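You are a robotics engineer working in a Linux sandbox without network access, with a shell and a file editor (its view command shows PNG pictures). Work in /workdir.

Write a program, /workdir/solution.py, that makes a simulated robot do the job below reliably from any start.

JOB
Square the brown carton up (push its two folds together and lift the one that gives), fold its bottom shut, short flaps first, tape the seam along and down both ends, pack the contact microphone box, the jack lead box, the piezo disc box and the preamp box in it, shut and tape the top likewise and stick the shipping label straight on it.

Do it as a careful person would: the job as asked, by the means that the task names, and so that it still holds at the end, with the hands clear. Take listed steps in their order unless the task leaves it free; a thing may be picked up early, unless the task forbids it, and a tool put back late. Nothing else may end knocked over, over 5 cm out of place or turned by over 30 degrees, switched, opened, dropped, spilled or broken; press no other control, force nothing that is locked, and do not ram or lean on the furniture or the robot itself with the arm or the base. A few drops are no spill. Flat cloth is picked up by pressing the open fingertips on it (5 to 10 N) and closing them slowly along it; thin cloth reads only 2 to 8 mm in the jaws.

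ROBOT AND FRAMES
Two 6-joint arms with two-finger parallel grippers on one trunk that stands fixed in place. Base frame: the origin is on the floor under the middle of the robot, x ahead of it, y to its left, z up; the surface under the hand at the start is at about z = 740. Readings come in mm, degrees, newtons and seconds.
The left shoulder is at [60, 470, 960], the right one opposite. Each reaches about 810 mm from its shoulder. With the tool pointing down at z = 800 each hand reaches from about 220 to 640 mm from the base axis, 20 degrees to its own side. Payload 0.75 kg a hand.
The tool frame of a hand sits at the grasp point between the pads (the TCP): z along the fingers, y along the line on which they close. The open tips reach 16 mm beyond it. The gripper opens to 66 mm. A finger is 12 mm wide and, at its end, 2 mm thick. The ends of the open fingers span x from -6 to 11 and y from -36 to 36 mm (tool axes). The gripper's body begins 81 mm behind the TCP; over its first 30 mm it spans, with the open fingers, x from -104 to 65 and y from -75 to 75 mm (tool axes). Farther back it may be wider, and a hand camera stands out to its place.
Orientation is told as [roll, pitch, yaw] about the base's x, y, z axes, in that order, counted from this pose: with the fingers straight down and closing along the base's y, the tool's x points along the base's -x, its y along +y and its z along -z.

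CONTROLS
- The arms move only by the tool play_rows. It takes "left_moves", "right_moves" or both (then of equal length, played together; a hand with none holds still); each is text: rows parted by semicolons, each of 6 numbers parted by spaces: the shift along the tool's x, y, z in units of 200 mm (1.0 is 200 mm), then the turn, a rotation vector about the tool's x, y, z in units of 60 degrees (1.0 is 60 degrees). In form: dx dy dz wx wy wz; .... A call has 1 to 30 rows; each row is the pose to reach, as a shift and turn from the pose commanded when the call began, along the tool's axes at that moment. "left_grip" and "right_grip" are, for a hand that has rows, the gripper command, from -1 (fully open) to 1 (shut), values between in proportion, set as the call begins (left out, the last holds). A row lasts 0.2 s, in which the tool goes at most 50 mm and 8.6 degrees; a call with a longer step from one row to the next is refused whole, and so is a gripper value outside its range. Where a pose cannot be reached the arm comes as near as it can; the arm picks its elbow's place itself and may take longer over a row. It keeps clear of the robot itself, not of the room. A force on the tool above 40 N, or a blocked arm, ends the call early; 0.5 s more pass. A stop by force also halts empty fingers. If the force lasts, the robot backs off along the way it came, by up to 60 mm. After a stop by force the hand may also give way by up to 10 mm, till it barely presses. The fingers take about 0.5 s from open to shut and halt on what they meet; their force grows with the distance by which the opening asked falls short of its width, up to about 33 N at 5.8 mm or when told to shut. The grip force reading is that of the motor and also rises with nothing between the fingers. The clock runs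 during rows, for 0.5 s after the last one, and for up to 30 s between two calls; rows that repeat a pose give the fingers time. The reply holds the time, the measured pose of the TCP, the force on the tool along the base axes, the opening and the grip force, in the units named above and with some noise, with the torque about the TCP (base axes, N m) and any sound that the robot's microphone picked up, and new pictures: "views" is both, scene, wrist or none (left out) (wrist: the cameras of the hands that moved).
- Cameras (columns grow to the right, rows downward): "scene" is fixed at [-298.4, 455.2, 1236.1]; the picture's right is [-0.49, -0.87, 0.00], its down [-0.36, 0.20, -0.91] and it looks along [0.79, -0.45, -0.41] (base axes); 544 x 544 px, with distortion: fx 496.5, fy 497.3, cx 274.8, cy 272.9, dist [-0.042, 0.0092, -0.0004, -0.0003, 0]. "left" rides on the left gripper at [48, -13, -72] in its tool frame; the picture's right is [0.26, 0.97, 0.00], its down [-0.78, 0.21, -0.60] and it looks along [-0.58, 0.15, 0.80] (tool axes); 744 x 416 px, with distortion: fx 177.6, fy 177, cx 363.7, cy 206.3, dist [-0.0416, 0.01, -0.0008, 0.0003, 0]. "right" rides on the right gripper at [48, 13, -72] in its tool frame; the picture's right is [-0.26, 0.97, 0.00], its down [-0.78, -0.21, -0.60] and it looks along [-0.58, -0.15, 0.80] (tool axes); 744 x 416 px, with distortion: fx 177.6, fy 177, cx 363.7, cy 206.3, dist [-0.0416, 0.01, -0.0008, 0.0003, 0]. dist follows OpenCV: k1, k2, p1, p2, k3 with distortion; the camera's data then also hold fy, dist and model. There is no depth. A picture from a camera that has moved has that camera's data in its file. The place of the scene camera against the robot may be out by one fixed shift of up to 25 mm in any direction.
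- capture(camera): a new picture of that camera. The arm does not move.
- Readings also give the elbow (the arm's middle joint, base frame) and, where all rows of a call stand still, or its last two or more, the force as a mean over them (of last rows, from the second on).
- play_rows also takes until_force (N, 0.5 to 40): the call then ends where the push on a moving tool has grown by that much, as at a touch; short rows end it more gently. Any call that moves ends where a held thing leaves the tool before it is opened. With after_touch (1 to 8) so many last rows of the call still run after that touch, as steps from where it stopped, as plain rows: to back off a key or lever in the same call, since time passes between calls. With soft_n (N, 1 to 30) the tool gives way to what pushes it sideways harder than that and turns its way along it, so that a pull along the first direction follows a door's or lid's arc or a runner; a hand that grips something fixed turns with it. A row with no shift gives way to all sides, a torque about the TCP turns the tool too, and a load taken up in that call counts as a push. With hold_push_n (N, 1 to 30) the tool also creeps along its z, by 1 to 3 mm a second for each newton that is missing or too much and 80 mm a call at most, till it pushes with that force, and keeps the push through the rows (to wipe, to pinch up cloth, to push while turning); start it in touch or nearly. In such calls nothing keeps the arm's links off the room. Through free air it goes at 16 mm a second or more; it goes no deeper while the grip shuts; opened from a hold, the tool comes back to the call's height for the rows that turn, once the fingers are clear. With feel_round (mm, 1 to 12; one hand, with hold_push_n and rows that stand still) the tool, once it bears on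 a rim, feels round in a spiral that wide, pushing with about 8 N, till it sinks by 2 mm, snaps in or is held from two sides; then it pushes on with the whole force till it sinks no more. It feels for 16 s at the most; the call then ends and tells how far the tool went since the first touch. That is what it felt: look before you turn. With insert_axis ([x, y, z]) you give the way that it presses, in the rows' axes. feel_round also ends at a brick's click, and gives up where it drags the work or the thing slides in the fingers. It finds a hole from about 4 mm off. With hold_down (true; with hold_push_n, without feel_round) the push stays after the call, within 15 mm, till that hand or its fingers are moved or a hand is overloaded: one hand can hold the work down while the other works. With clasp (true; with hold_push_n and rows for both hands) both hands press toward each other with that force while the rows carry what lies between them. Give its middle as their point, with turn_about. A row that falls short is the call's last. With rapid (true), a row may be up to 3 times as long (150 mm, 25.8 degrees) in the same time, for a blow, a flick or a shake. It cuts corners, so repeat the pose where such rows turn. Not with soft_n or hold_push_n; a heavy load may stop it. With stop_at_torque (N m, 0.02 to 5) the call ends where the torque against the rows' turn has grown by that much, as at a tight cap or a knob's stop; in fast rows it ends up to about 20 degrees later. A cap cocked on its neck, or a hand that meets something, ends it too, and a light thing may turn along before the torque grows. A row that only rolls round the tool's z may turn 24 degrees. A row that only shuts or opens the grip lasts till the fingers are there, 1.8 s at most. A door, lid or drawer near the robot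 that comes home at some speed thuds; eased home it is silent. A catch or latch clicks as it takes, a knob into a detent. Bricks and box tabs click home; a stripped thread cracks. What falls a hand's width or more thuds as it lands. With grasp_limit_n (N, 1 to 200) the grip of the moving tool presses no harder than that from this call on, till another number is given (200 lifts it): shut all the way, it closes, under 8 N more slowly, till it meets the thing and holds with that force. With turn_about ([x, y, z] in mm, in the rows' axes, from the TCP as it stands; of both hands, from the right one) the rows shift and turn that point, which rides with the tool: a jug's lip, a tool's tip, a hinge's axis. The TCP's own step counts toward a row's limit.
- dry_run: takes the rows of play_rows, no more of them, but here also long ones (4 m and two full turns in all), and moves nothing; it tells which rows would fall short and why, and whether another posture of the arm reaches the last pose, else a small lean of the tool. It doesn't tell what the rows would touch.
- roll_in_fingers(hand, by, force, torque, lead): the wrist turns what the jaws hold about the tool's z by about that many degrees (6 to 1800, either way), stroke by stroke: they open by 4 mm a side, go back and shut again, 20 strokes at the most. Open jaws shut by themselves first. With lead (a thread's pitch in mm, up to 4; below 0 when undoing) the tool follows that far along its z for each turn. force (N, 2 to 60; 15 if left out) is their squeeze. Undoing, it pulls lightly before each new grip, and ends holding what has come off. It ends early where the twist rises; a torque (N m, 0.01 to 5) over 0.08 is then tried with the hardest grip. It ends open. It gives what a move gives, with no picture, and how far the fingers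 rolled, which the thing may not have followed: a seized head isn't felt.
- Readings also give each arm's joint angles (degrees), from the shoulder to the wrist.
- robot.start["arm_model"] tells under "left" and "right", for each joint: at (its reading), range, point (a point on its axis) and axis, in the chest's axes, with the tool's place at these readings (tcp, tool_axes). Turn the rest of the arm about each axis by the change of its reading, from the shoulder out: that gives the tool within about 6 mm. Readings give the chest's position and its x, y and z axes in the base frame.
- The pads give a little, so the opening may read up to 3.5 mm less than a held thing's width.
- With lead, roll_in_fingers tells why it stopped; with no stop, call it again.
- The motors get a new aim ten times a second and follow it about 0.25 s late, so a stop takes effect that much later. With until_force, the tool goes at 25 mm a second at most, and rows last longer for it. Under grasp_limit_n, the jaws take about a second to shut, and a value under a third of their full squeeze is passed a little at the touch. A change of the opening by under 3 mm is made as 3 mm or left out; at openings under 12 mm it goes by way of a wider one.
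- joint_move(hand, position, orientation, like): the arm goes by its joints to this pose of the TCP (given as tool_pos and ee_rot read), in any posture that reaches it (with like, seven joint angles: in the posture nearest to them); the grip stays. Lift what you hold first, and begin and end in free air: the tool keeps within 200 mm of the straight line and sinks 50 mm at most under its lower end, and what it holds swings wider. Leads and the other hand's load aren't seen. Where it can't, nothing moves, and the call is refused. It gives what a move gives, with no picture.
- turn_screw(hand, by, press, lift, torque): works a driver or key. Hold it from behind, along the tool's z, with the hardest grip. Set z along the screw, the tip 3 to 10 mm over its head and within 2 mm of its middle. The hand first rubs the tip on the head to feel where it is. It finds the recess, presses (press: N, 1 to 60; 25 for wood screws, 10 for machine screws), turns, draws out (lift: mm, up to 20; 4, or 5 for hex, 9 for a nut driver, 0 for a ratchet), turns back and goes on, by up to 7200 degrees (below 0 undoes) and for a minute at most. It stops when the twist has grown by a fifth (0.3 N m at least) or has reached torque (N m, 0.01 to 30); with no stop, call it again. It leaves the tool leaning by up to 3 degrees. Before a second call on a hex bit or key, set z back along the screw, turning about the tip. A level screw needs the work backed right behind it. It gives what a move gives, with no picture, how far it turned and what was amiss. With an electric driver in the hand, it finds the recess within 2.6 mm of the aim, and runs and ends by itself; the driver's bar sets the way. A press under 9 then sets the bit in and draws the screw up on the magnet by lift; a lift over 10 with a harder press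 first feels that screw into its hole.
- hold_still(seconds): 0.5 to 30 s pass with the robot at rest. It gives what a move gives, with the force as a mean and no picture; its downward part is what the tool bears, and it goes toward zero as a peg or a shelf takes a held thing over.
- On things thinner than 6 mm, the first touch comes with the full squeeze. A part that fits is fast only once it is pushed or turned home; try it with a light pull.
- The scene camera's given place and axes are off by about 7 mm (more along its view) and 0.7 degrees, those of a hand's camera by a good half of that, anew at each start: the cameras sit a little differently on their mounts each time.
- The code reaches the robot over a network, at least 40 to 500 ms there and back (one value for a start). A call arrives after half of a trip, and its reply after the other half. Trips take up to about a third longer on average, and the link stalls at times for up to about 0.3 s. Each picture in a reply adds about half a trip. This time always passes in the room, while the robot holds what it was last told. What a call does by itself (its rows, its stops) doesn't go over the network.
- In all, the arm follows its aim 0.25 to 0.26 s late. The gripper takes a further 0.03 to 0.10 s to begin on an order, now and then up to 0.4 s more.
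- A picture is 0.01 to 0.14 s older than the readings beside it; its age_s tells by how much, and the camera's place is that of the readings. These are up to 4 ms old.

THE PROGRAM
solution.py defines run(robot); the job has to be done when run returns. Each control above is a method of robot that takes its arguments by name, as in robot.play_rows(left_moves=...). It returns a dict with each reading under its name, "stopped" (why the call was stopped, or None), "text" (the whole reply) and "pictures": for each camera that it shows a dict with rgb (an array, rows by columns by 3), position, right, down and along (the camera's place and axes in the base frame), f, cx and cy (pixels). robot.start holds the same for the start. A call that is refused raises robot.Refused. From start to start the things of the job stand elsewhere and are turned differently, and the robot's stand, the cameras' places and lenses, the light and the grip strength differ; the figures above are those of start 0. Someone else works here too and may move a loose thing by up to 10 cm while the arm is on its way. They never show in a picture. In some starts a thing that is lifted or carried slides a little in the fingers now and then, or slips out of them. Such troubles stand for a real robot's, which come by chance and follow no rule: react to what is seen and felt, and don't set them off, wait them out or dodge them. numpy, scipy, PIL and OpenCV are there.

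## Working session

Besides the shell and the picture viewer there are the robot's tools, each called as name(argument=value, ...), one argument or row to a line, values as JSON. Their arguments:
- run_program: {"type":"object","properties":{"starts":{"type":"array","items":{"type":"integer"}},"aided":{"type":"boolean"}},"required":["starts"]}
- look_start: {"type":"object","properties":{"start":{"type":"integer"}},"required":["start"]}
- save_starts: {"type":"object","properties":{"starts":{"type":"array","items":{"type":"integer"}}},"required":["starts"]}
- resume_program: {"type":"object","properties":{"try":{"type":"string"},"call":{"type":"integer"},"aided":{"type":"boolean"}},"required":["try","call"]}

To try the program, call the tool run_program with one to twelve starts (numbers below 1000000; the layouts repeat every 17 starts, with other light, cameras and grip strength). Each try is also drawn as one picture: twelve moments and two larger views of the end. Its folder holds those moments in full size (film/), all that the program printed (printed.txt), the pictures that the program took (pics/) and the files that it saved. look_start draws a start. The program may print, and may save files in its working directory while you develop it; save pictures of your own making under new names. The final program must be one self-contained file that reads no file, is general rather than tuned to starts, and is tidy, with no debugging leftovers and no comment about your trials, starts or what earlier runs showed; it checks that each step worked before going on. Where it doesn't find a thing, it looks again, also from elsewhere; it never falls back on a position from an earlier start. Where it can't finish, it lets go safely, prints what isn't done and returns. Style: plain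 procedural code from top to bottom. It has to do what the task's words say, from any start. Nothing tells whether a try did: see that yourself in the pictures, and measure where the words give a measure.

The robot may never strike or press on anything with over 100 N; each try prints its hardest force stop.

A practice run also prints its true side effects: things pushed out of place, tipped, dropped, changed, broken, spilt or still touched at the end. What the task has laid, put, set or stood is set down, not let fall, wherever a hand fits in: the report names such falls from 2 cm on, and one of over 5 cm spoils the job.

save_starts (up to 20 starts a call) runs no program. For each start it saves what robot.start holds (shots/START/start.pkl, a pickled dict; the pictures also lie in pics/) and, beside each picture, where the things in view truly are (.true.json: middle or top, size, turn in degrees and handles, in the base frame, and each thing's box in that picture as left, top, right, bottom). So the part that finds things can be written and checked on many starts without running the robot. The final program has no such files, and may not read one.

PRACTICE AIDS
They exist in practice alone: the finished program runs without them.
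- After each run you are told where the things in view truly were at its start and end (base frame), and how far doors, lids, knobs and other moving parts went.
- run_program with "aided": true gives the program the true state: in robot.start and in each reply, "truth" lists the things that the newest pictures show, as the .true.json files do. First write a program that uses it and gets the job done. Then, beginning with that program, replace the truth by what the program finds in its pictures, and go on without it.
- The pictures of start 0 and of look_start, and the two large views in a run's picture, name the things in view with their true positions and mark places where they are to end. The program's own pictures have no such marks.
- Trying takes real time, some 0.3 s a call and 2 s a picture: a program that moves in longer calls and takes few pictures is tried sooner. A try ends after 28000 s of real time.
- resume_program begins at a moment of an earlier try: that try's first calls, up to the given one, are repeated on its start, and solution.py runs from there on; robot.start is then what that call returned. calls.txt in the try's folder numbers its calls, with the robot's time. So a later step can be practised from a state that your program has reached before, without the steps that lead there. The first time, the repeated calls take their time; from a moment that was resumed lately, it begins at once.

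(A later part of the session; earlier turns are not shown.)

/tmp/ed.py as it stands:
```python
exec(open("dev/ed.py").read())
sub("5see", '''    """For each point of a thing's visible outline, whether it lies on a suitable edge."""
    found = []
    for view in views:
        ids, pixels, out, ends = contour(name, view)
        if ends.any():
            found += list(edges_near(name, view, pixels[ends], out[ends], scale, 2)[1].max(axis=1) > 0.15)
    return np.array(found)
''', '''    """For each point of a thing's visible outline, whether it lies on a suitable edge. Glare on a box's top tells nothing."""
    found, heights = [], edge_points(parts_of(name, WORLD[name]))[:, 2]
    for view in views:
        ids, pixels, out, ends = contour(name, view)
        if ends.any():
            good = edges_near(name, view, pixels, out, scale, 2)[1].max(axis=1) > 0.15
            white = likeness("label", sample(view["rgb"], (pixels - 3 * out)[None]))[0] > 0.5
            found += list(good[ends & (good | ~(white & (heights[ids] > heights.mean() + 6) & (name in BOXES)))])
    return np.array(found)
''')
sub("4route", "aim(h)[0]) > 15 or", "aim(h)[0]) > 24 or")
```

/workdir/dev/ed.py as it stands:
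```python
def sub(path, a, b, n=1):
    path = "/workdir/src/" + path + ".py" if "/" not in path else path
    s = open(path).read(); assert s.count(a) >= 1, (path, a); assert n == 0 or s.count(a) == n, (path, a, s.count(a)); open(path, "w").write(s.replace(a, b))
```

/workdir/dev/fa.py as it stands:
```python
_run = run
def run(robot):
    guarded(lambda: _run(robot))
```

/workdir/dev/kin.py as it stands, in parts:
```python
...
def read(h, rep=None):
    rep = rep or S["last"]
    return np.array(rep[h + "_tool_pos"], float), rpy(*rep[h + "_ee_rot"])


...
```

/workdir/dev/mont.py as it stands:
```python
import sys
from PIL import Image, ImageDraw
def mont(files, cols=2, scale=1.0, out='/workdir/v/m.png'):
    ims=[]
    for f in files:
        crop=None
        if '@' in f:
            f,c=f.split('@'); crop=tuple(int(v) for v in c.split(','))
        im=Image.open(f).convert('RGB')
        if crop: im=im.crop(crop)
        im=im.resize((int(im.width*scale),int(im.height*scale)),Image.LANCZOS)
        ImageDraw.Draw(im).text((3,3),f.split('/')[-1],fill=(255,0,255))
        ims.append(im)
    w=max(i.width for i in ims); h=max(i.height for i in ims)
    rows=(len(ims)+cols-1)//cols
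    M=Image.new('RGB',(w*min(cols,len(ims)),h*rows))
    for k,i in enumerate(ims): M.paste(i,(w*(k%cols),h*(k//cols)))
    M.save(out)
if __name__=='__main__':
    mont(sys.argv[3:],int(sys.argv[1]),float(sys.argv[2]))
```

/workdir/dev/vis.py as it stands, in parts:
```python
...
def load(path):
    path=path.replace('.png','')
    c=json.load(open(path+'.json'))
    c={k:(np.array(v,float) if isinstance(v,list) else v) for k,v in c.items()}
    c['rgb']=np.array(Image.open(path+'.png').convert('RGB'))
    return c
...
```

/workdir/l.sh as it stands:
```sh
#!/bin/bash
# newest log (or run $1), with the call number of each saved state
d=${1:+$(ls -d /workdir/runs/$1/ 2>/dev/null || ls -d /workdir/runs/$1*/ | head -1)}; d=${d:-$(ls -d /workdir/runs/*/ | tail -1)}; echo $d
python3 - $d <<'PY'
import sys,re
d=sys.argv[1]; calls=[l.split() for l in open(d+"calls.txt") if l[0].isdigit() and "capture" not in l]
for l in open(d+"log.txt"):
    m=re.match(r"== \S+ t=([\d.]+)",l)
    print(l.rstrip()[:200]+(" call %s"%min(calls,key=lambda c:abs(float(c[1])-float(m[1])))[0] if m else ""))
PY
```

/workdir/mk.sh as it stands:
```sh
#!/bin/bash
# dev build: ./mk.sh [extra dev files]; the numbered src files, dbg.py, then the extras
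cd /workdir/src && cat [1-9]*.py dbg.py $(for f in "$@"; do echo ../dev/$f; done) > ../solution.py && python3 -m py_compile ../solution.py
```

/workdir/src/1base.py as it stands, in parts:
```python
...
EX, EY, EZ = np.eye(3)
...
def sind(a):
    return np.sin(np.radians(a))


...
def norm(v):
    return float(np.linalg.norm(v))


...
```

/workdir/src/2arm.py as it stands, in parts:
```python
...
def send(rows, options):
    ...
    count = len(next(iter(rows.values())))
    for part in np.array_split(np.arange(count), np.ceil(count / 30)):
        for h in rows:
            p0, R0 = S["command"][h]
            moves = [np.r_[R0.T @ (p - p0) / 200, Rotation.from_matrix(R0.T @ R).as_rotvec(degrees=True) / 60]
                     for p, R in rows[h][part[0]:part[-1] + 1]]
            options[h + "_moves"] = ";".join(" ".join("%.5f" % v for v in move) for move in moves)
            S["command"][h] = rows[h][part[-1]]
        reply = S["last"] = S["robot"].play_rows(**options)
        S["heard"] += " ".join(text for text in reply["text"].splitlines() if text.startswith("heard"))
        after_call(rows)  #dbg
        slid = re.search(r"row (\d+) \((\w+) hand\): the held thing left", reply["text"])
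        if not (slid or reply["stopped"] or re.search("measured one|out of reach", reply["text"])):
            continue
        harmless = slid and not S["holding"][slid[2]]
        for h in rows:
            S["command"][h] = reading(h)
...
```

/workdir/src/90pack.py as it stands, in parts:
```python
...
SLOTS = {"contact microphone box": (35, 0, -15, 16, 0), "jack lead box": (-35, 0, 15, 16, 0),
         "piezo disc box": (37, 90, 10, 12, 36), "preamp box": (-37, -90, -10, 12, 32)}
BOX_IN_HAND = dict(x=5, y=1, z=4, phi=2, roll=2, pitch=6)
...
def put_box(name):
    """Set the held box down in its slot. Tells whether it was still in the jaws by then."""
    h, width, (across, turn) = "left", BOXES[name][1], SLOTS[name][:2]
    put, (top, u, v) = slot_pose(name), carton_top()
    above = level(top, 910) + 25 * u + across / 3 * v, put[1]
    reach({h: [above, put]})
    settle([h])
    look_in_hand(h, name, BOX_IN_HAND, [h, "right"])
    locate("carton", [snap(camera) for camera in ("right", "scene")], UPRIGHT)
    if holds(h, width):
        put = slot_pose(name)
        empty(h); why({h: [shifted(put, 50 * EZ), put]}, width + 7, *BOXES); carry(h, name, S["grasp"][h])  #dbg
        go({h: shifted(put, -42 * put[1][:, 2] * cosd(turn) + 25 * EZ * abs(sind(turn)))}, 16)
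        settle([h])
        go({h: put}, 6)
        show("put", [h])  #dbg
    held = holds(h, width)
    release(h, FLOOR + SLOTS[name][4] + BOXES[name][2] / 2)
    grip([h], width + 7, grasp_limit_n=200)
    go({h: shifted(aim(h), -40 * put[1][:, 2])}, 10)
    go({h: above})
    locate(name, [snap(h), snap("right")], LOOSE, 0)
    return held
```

```bash
cd /workdir; cat runs/106_start204/pics/273_left.json; echo; cat runs/106_start204/pics/274_right.json; echo; for n in 273_left 274_right 431_left 432_right 435_left 436_right 583_left 584_right 645_left 646_right; do python3 -c "
import json,sys;d=json.load(open('runs/106_start204/pics/$n.json'));print('$n',[round(x) for x in d['position']],[round(x,2) for x in d['along']])"; done
```

```text
{"position": [331.7, 79.8, 1136.3], "right": [0.6764, 0.7321, -0.08], "down": [0.5723, -0.4542, 0.6828], "along": [0.4635, -0.5076, -0.7263], "f": 177.6, "cx": 363.7, "cy": 206.3, "fy": 177.0, "dist": [-0.0416, 0.01, -0.0008, 0.0003, 0], "model": "radial", "age_s": 0.033}
{"position": [281.3, -201.2, 1104.5], "right": [-0.6927, 0.7138, 0.1025], "down": [0.415, 0.2782, 0.8663], "along": [0.5899, 0.6427, -0.489], "f": 177.6, "cx": 363.7, "cy": 206.3, "fy": 177.0, "dist": [-0.0416, 0.01, -0.0008, 0.0003, 0], "model": "radial", "age_s": 0.026}
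273_left [332, 80, 1136] [0.46, -0.51, -0.73]
274_right [281, -201, 1104] [0.59, 0.64, -0.49]
431_left [373, 26, 968] [-0.28, -0.72, -0.63]
432_right [241, -231, 1080] [0.6, 0.73, -0.32]
435_left [322, 75, 1085] [0.46, -0.52, -0.72]
436_right [272, -208, 1051] [0.58, 0.65, -0.49]
583_left [330, 72, 1074] [0.46, -0.52, -0.72]
584_right [277, -209, 1042] [0.59, 0.64, -0.48]
645_left [298, 70, 1115] [0.46, -0.59, -0.66]
646_right [253, -236, 1090] [0.59, 0.64, -0.49]
```

```bash
cd /workdir; cat > dev/verify.py <<'EOF'
"""Montage of the last end views of the bottom and the top, the packed carton and the label, from a run's own pictures."""
import sys, glob, json, os, cv2, numpy as np
def cam(f): return json.load(open(f[:-4] + ".json"))
def crop(f, at, half, size=200):
    d = cam(f); l = np.array([d["right"], d["down"], d["along"]]) @ (np.array(at) - d["position"])
    x, y = d["cx"] + d["f"] * l[0] / l[2], d["cy"] + d["f"] * l[1] / l[2]
    r = half * d["f"] / np.linalg.norm(l) * (np.linalg.norm(l) / l[2]) ** 1.5
    M = np.array([[size / 2 / r, 0, size / 2 - x * size / 2 / r], [0, size / 2 / r, size / 2 - y * size / 2 / r]])
    t = cv2.warpAffine(cv2.imread(f), M, (size, size), flags=cv2.INTER_CUBIC)
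    cv2.putText(t, os.path.basename(f)[:5], (2, size - 4), 0, 0.4, (0, 255, 255), 1)
    return t
rows = []
dirs = sorted(d for a in sys.argv[1:] for d in glob.glob("/workdir/runs/%s*" % a))
u = np.array([np.cos(np.radians(140)), np.sin(np.radians(140)), 0]); C = np.array([381, -38, 0.0])
for d in dirs:
    fs = sorted(glob.glob(d + "/pics/*.png"), key=lambda f: int(os.path.basename(f).split("_")[0]))
    kinds = [f.split("_")[-1][:-4] for f in fs]
    ends = [i for i in range(60, len(fs) - 2) if kinds[i:i + 3] == ["left", "right", "scene"] and cam(fs[i + 1])["along"][0] < 0.15 and cam(fs[i + 1])["along"][1] > 0.5
            and cam(fs[i + 1])["position"][1] < -180 and np.array(cam(fs[i])["along"]) @ u < -0.55 and cam(fs[i])["position"][1] > 90]
    packs = [i for i in range(len(fs) - 3) if kinds[i:i + 4] == ["left", "right", "right", "scene"]]
    first = packs[0] if packs else len(fs)
    tiles = []
    for group, z in (([i for i in ends if i < first], 912), ([i for i in ends if i > first], 836)):
        if group:
            i = group[-1]
            tiles += [crop(fs[i], C + 108 * u + [0, 0, z - 35], 95), crop(fs[i + 1], C - 108 * u + [0, 0, z - 35], 95)]
        else:
            tiles += [np.zeros((200, 200, 3), np.uint8)] * 2
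    tiles.insert(2, crop(fs[packs[-1] + 4], C + [0, 0, 800], 120) if packs else tiles[0] * 0)
    tiles.append(crop([f for f in fs if "left" in os.path.basename(f)][-1], C + [0, 0, 836], 135))
    t = np.hstack(tiles); cv2.putText(t, d.split("start")[-1] + " (%d)" % len(ends), (2, 16), 0, 0.6, (255, 0, 255), 2); rows.append(t)
cv2.imwrite("/workdir/v/m.png", np.vstack(rows))
EOF
python3 dev/verify.py 106_start20; cp v/m.png v/a.png; python3 dev/verify.py 106_start21; cp v/m.png v/b.png
```

```text
(no output)
```

View /workdir/v/a.png

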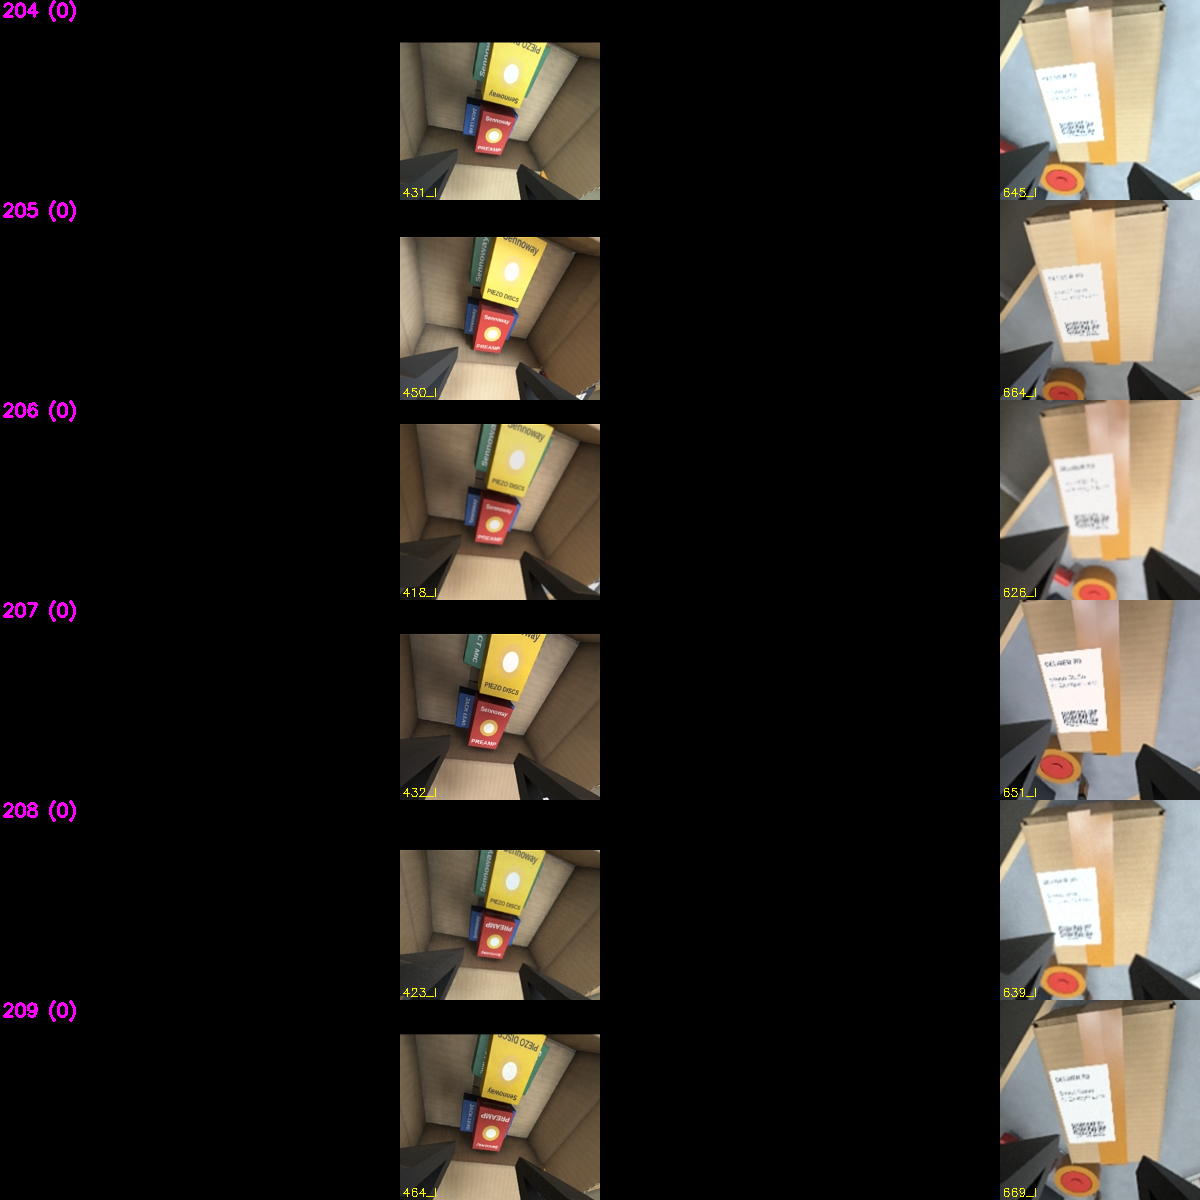

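```bash
cd /workdir; for n in 278_left 279_right 587_left 588_right; do python3 -c "
import json,sys;d=json.load(open('runs/106_start204/pics/$n.json'));print('$n',[round(x) for x in d['position']],[round(x,2) for x in d['along']])"; done
```

```text
278_left [228, 157, 1003] [0.52, -0.81, -0.28]
279_right [442, -263, 992] [0.44, 0.86, -0.27]
587_left [230, 159, 927] [0.52, -0.8, -0.29]
588_right [437, -270, 917] [0.45, 0.85, -0.27]
```

```bash
cd /workdir; python3 - <<'EOF'
s = open("dev/verify.py").read()
a = s.index("    ends = [i for"); b = s.index("    packs =")
s = s[:a] + '''    ends = [i for i in range(60, len(fs) - 2) if kinds[i:i + 3] == ["left", "right", "scene"] and np.linalg.norm(np.array(cam(fs[i])["position"][:2]) - (229, 158)) < 45
            and abs(cam(fs[i])["along"][2] + 0.29) < 0.22 and cam(fs[i + 1])["position"][1] < -200]
''' + s[b:]
open("dev/verify.py", "w").write(s)
EOF
python3 dev/verify.py 106_start20; cp v/m.png v/a.png; python3 dev/verify.py 106_start21; cp v/m.png v/b.png
```

```text
(no output)
```

View /workdir/v/a.png

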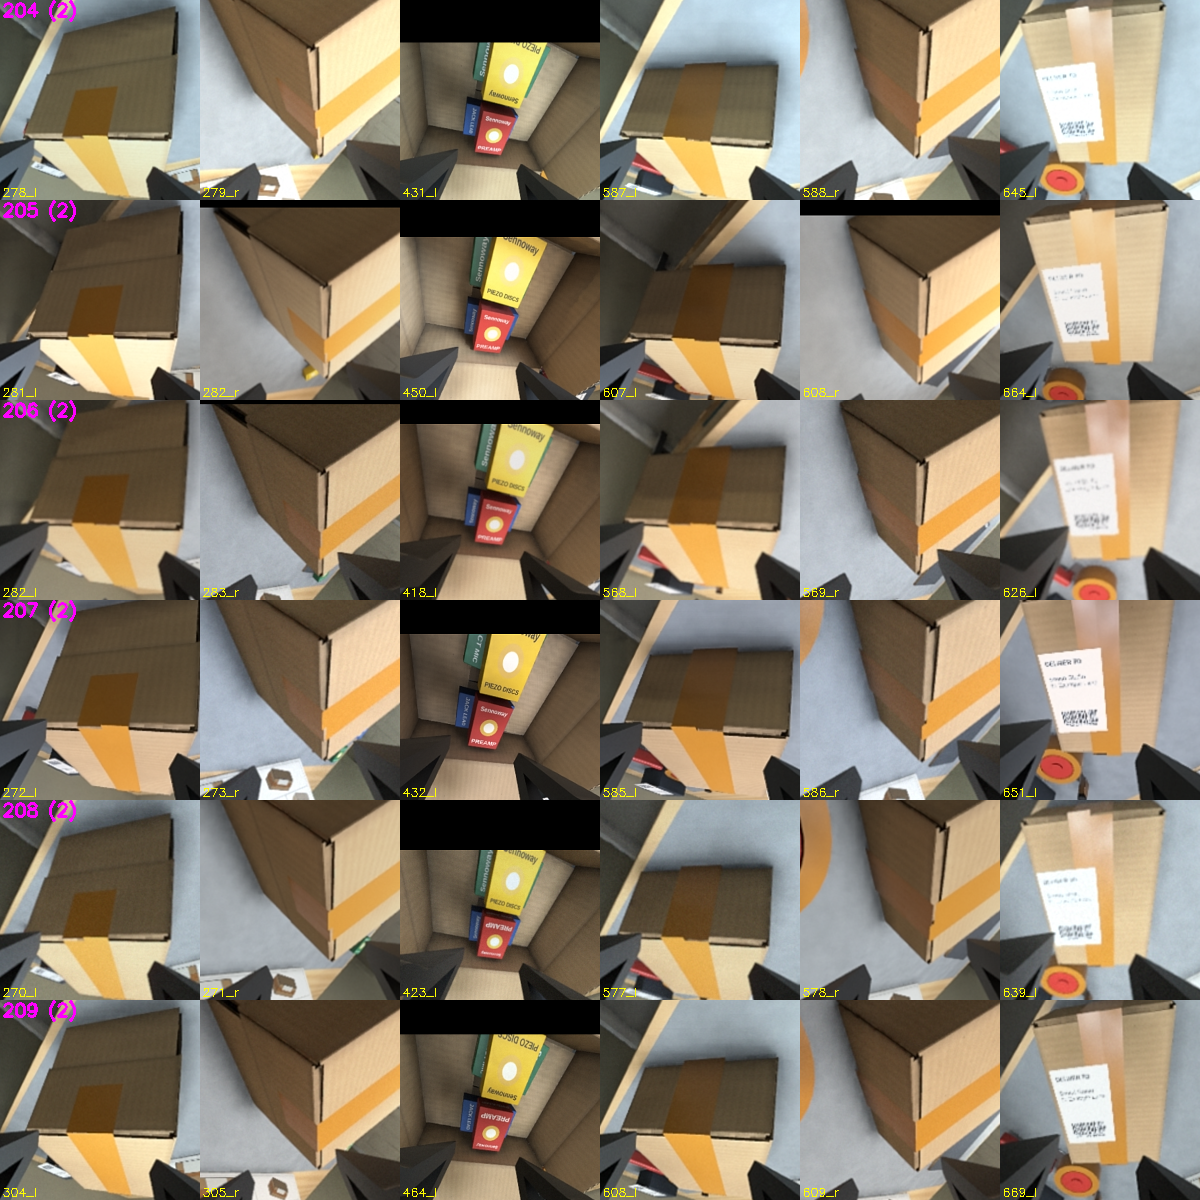

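View /workdir/v/b.png

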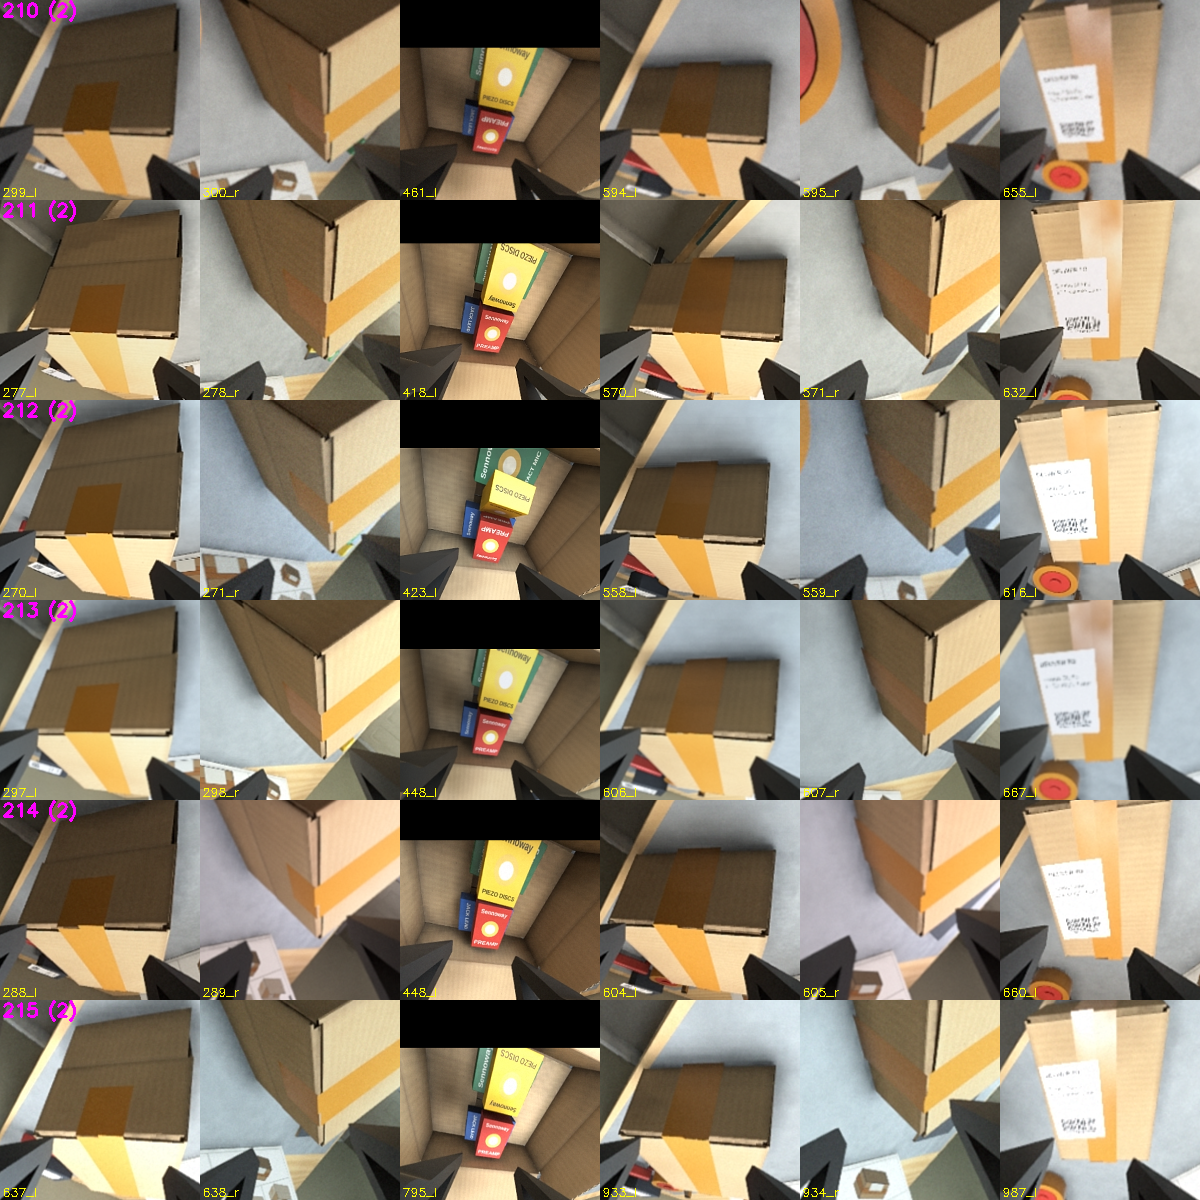

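```bash
cd /workdir; ls runs/106_start212/pics | grep png | sed 's/.png//' | awk -F_ '$1>360 && $1<450' | tr '\n' ' '; sed -n 345,420p runs/106_start212/calls.txt | tr '\n' ';' | sed 's/play_rows/p/g; s/capture/C/g'
```

```text
368_left 369_right 371_left 372_scene 377_left 378_scene 386_left 387_right 388_right 389_scene 395_left 396_right 398_left 399_scene 401_left 402_scene 411_left 412_right 413_right 414_scene 423_left 424_right 427_left 428_right 429_scene 433_left 434_right 435_scene 444_left 445_right 446_scene 345 726.1 s p;346 728.5 s p;347 729.4 s joint_move;348 735.8 s p;349 741.7 s p;350 742.0 s C;351 742.4 s C;352 743.3 s C;353 743.7 s C;354 746.9 s p;355 749.0 s p;356 751.0 s p;357 753.1 s p;358 755.7 s p;359 755.9 s C;360 756.3 s C;361 762.4 s p;362 762.6 s C;363 763.0 s C;364 765.9 s p;365 766.1 s C;366 766.5 s C;367 768.4 s p;368 770.5 s p;369 773.5 s p;370 775.8 s p;371 776.8 s joint_move;372 782.1 s p;373 787.1 s p;374 788.2 s p;375 788.4 s C;376 788.8 s C;377 789.4 s C;378 789.7 s C;379 793.3 s p;380 794.5 s p;381 795.6 s p;382 796.7 s p;383 798.9 s p;384 800.9 s p;385 803.0 s p;386 805.3 s p;387 805.6 s C;388 806.0 s C;389 809.8 s p;390 811.5 s p;391 811.7 s C;392 812.1 s C;393 812.5 s C;394 818.8 s p;395 820.0 s p;396 821.1 s p;397 821.3 s C;398 821.7 s C;399 822.1 s C;400 826.4 s p;401 830.3 s p;402 832.1 s p;403 834.2 s p;404 839.2 s p;405 841.1 s p;406 844.9 s p;407 850.3 s p;408 850.6 s C;409 851.0 s C;410 851.3 s C;411 857.4 s p;412 858.5 s p;413 859.6 s p;414 860.8 s p;415 861.0 s C;416 861.4 s C;417 861.8 s C;418 864.0 s p;419 865.6 s p;420 866.7 s p;
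```

```bash
cd /workdir; P=runs/106_start212/pics; python3 dev/mont.py 3 1.0 $P/386_left.png@180,0,580,416 $P/395_left.png@180,0,580,416 $P/396_right.png@180,0,580,416 $P/412_right.png@180,0,580,416 $P/423_left.png@180,0,580,416 $P/427_left.png@180,0,580,416
```

```text
(no output)
```

View /workdir/v/m.png

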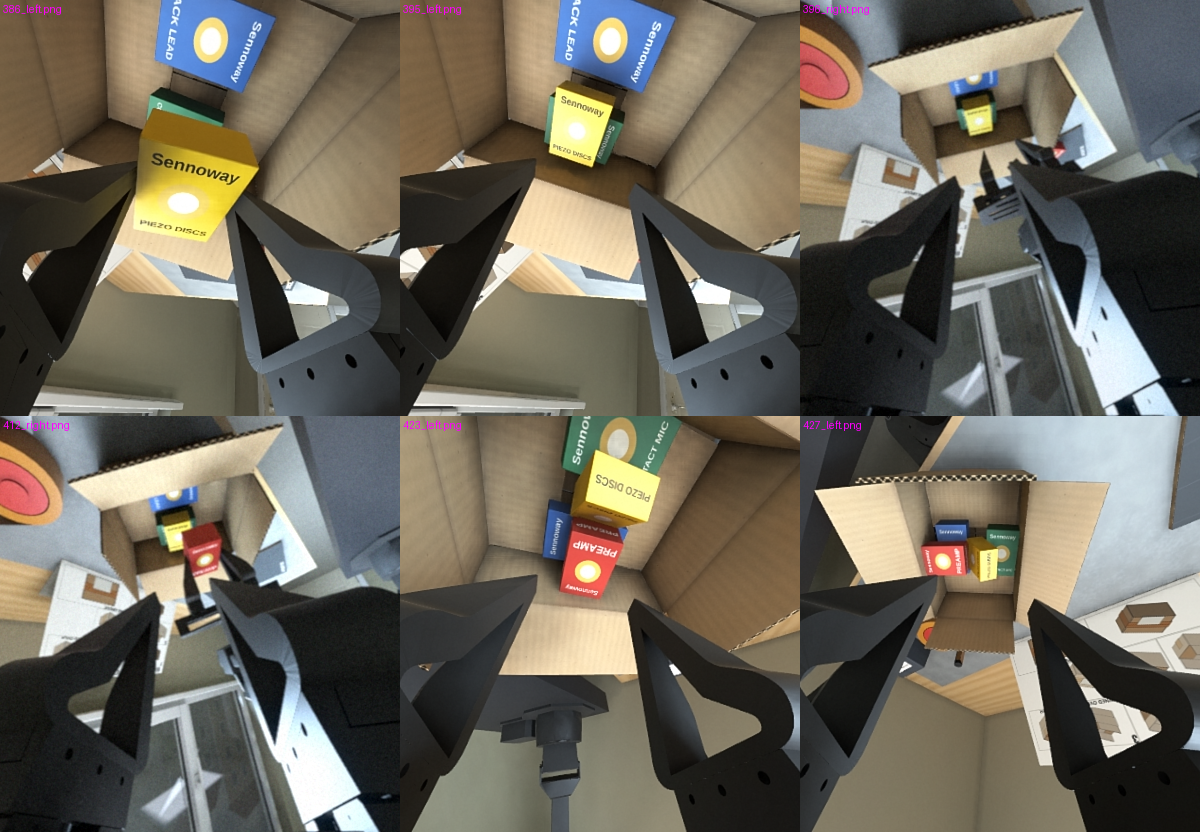

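```bash
cd /workdir
ls runs/106_start215/pics | grep png | sed 's/.png//' | awk -F_ '$1>150 && $1<640' | tr '\n' ' ' | sed 's/_left/l/g; s/_right/r/g; s/_scene/s/g'; echo; grep -v "play_rows\|capture" runs/106_start215/calls.txt | awk '$1>150 && $1<640' | tr '\n' ';'; grep -c . runs/106_start215/calls.txt; grep -v "play_rows$\|capture$\|joint_move$" runs/106_start215/calls.txt | head
```

```text
179r 180s 182r 183s 187r 188s 194r 195s 196s 202r 203s 205s 219r 220s 230s 234s 239s 270l 271r 272s 274l 275s 279r 280s 284r 285s 290r 291s 292s 298r 299s 301s 312r 313s 322s 326s 331s 361l 362r 363s 365l 366s 370r 371s 375r 376s 381r 382s 383s 389r 390s 395r 396s 398s 409r 410s 420s 424s 429s 453l 454r 455s 457l 458s 462r 463s 468r 469s 474r 475s 476s 481r 482s 484s 495r 496s 505s 509s 514s 544l 545r 546s 548l 549s 553r 554s 560r 561s 565r 566s 567s 572r 573s 575s 586r 587s 594s 598s 603s 633l 634r 635s 637l 638r 639s 
237 450.7 s joint_move;327 609.8 s joint_move;418 774.1 s joint_move;508 937.5 s joint_move;596 1094.9 s joint_move;961
```

```bash
cd /workdir; P=runs/106_start215/pics; python3 dev/mont.py 5 0.8 $(for n in 272 363 455 546 635; do echo $P/${n}_scene.png@130,130,430,400; done) $(for n in 270 361 453 544 633; do echo $P/${n}_left.png@215,40,515,310; done) $(for n in 271 362 454 545 634; do echo $P/${n}_right.png@215,40,515,310; done)
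```

```text
(no output)
```

View /workdir/v/m.png

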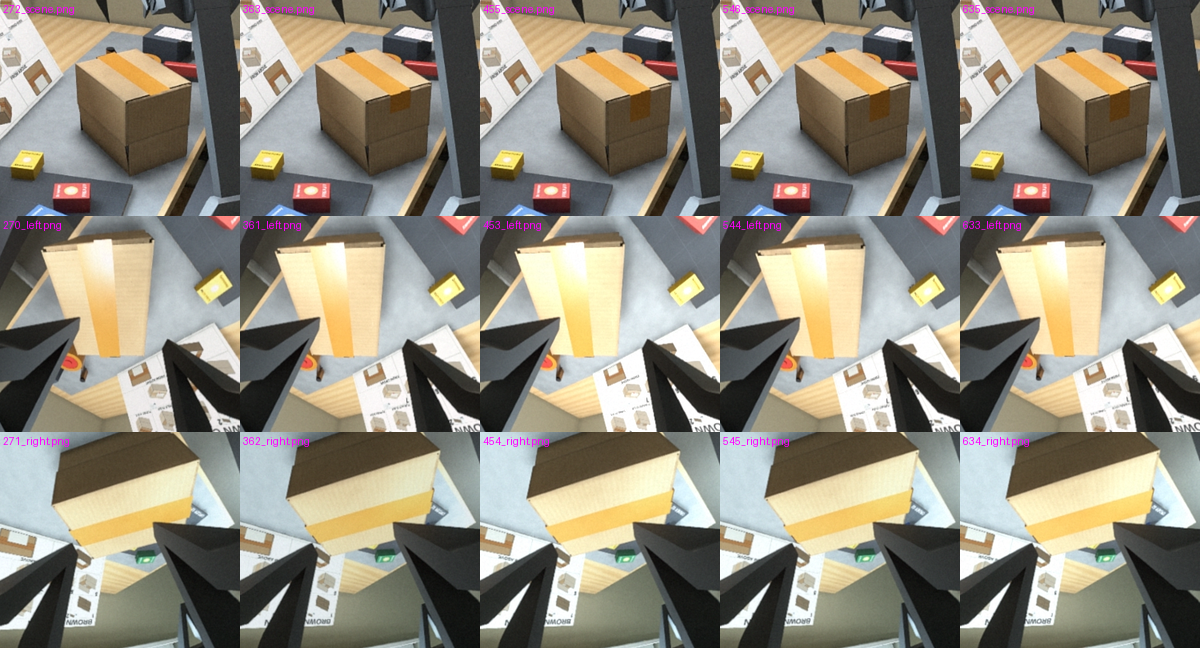

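```bash
cd /workdir; for r in 40 41 42 45 18 19; do ./l.sh 105_start$r | awk '/== s6/,/== s7/' | grep -E "room|see#.*(pie|pre|con|jac)" | grep -A1 "room" | grep -v "^--" | cut -c1-120; echo; done | head -60
```

```text
  room l 2 carton6 step 2/3 ball 0 at [323, -57, 862]
  see#99 contac 0.60 [397,-9,765] phi -38 tilt 2 || err [-2, -1, 0] yaw 0 tilt 0
  room l 3 carton0 step 2/3 ball 4 at [380, 18, 857]
  see#109 jack l 0.77 [349,-66,763] phi -40 tilt 1 || err [-3, 0, 0] yaw -0 tilt 0
  room l 9 carton4 step 2/3 ball 4 at [322, 16, 897]
  see#119 piezo  0.77 [396,-13,798] phi 51 tilt 0 || err [-1, -1, 1] yaw -1 tilt 0
  room l 9 carton4 step 2/3 ball 0 at [307, -4, 897]
  see#129 preamp 0.87 [349,-65,798] phi -126 tilt 3 || err [-3, -1, 2] yaw 2 tilt 0

  room l 3 carton6 step 2/3 ball 0 at [322, -56, 858]
  see#99 contac 0.50 [403,-16,765] phi -41 tilt 3 || err [0, 0, 0] yaw -0 tilt 0
  room l 3 carton0 step 2/3 ball 4 at [378, 18, 857]
  see#109 jack l 0.76 [352,-70,765] phi -42 tilt 1 || err [0, 1, 2] yaw 0 tilt 0
  room l 7 carton4 step 2/3 ball 4 at [326, 18, 909]
  see#119 piezo  0.66 [398,-15,798] phi 47 tilt 1 || err [-1, 1, 1] yaw -0 tilt 0
  room l 8 carton4 step 2/3 ball 0 at [310, -1, 898]
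  see#129 preamp 0.85 [350,-68,796] phi -131 tilt 1 || err [-1, 0, 0] yaw 1 tilt 0

  room l 3 carton6 step 2/3 ball 0 at [326, -55, 859]
  see#99 contac 0.67 [404,-12,763] phi -41 tilt 5 || err [5, 3, -2] yaw 0 tilt 0
  room l 3 carton0 step 2/3 ball 4 at [387, 16, 856]
  see#109 jack l 0.87 [356,-72,763] phi -41 tilt 1 || err [4, 2, 0] yaw 1 tilt 0
  room l 9 carton4 step 2/3 ball 4 at [332, 19, 895]
  see#119 piezo  0.80 [403,-11,797] phi 50 tilt 0 || err [4, 4, 0] yaw 0 tilt 0
  room l 9 carton4 step 2/3 ball 0 at [312, -4, 894]
  see#129 preamp 0.79 [353,-69,796] phi -131 tilt 1 || err [4, 2, 0] yaw 2 tilt 0

  room l 3 carton6 step 2/3 ball 0 at [323, -55, 858]
  see#99 contac 0.56 [399,-13,766] phi -40 tilt 2 || err [5, 1, 1] yaw -0 tilt 0
  room l 3 carton0 step 2/3 ball 4 at [380, 16, 858]
  see#113 jack l 0.77 [351,-68,764] phi -38 tilt 1 || err [6, 1, 1] yaw -0 tilt 0
  room l 9 carton4 step 2/3 ball 4 at [321, 10, 901]
  see#123 piezo  0.74 [395,-15,792] phi -131 tilt 5 || err [9, 7, -5] yaw -1 tilt 0
  room l 8 carton4 step 2/3 ball 0 at [306, -6, 897]
  see#133 preamp 0.88 [348,-71,804] phi -129 tilt 8 || err [4, 0, -1] yaw 1 tilt 6

  room l 3 carton6 step 2/3 ball 0 at [326, -56, 858]
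  see#99 contac 0.55 [403,-12,764] phi -39 tilt 3 || err [-3, -3, -1] yaw 0 tilt 0
  room l 3 carton1 step 2/3 ball 4 at [384, 14, 855]
  see#113 jack l 0.77 [354,-69,763] phi -39 tilt 5 || err [-5, -2, 0] yaw -0 tilt 0
  room l 8 carton4 step 2/3 ball 4 at [328, 15, 901]
  see#123 piezo  0.66 [404,-10,794] phi 49 tilt 5 || err [2, 4, -3] yaw 0 tilt 0
  room l 7 carton4 step 2/3 ball 0 at [313, -2, 894]
  see#137 preamp 0.83 [351,-73,791] phi -129 tilt 3 || err [-5, -7, -5] yaw -1 tilt 0

  room l 3 carton6 step 2/3 ball 0 at [327, -57, 857]
  see#107 contac 0.64 [406,-14,766] phi -40 tilt 5 || err [-3, -6, -1] yaw 1 tilt 0
  room l 4 carton1 step 2/3 ball 4 at [389, 13, 852]
  see#117 jack l 0.88 [353,-68,762] phi -44 tilt 2 || err [-4, -5, -1] yaw -1 tilt 0
  room l 10 carton4 step 2/3 ball 4 at [334, 18, 894]
  see#127 piezo  0.91 [403,-15,796] phi -132 tilt 1 || err [-3, -7, -1] yaw -0 tilt 0
  room l 8 carton4 step 2/3 ball 0 at [312, -5, 896]
  see#137 preamp 0.86 [352,-69,794] phi -133 tilt 1 || err [-3, -5, -2] yaw 0 tilt 0
```

```bash
cd /workdir; python3 - <<'EOF'
exec(open("dev/ed.py").read())
sub("90pack", '"piezo disc box": (37, 90, 10, 12, 36)', '"piezo disc box": (42, 90, 10, 12, 36)')
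sub("90pack", '+ 25 * EZ * abs(sind(turn)))}, 16)', '+ 36 * EZ * abs(sind(turn)))}, 16)')
EOF
./mk.sh fa.py && echo ok
```

```text
ok
```

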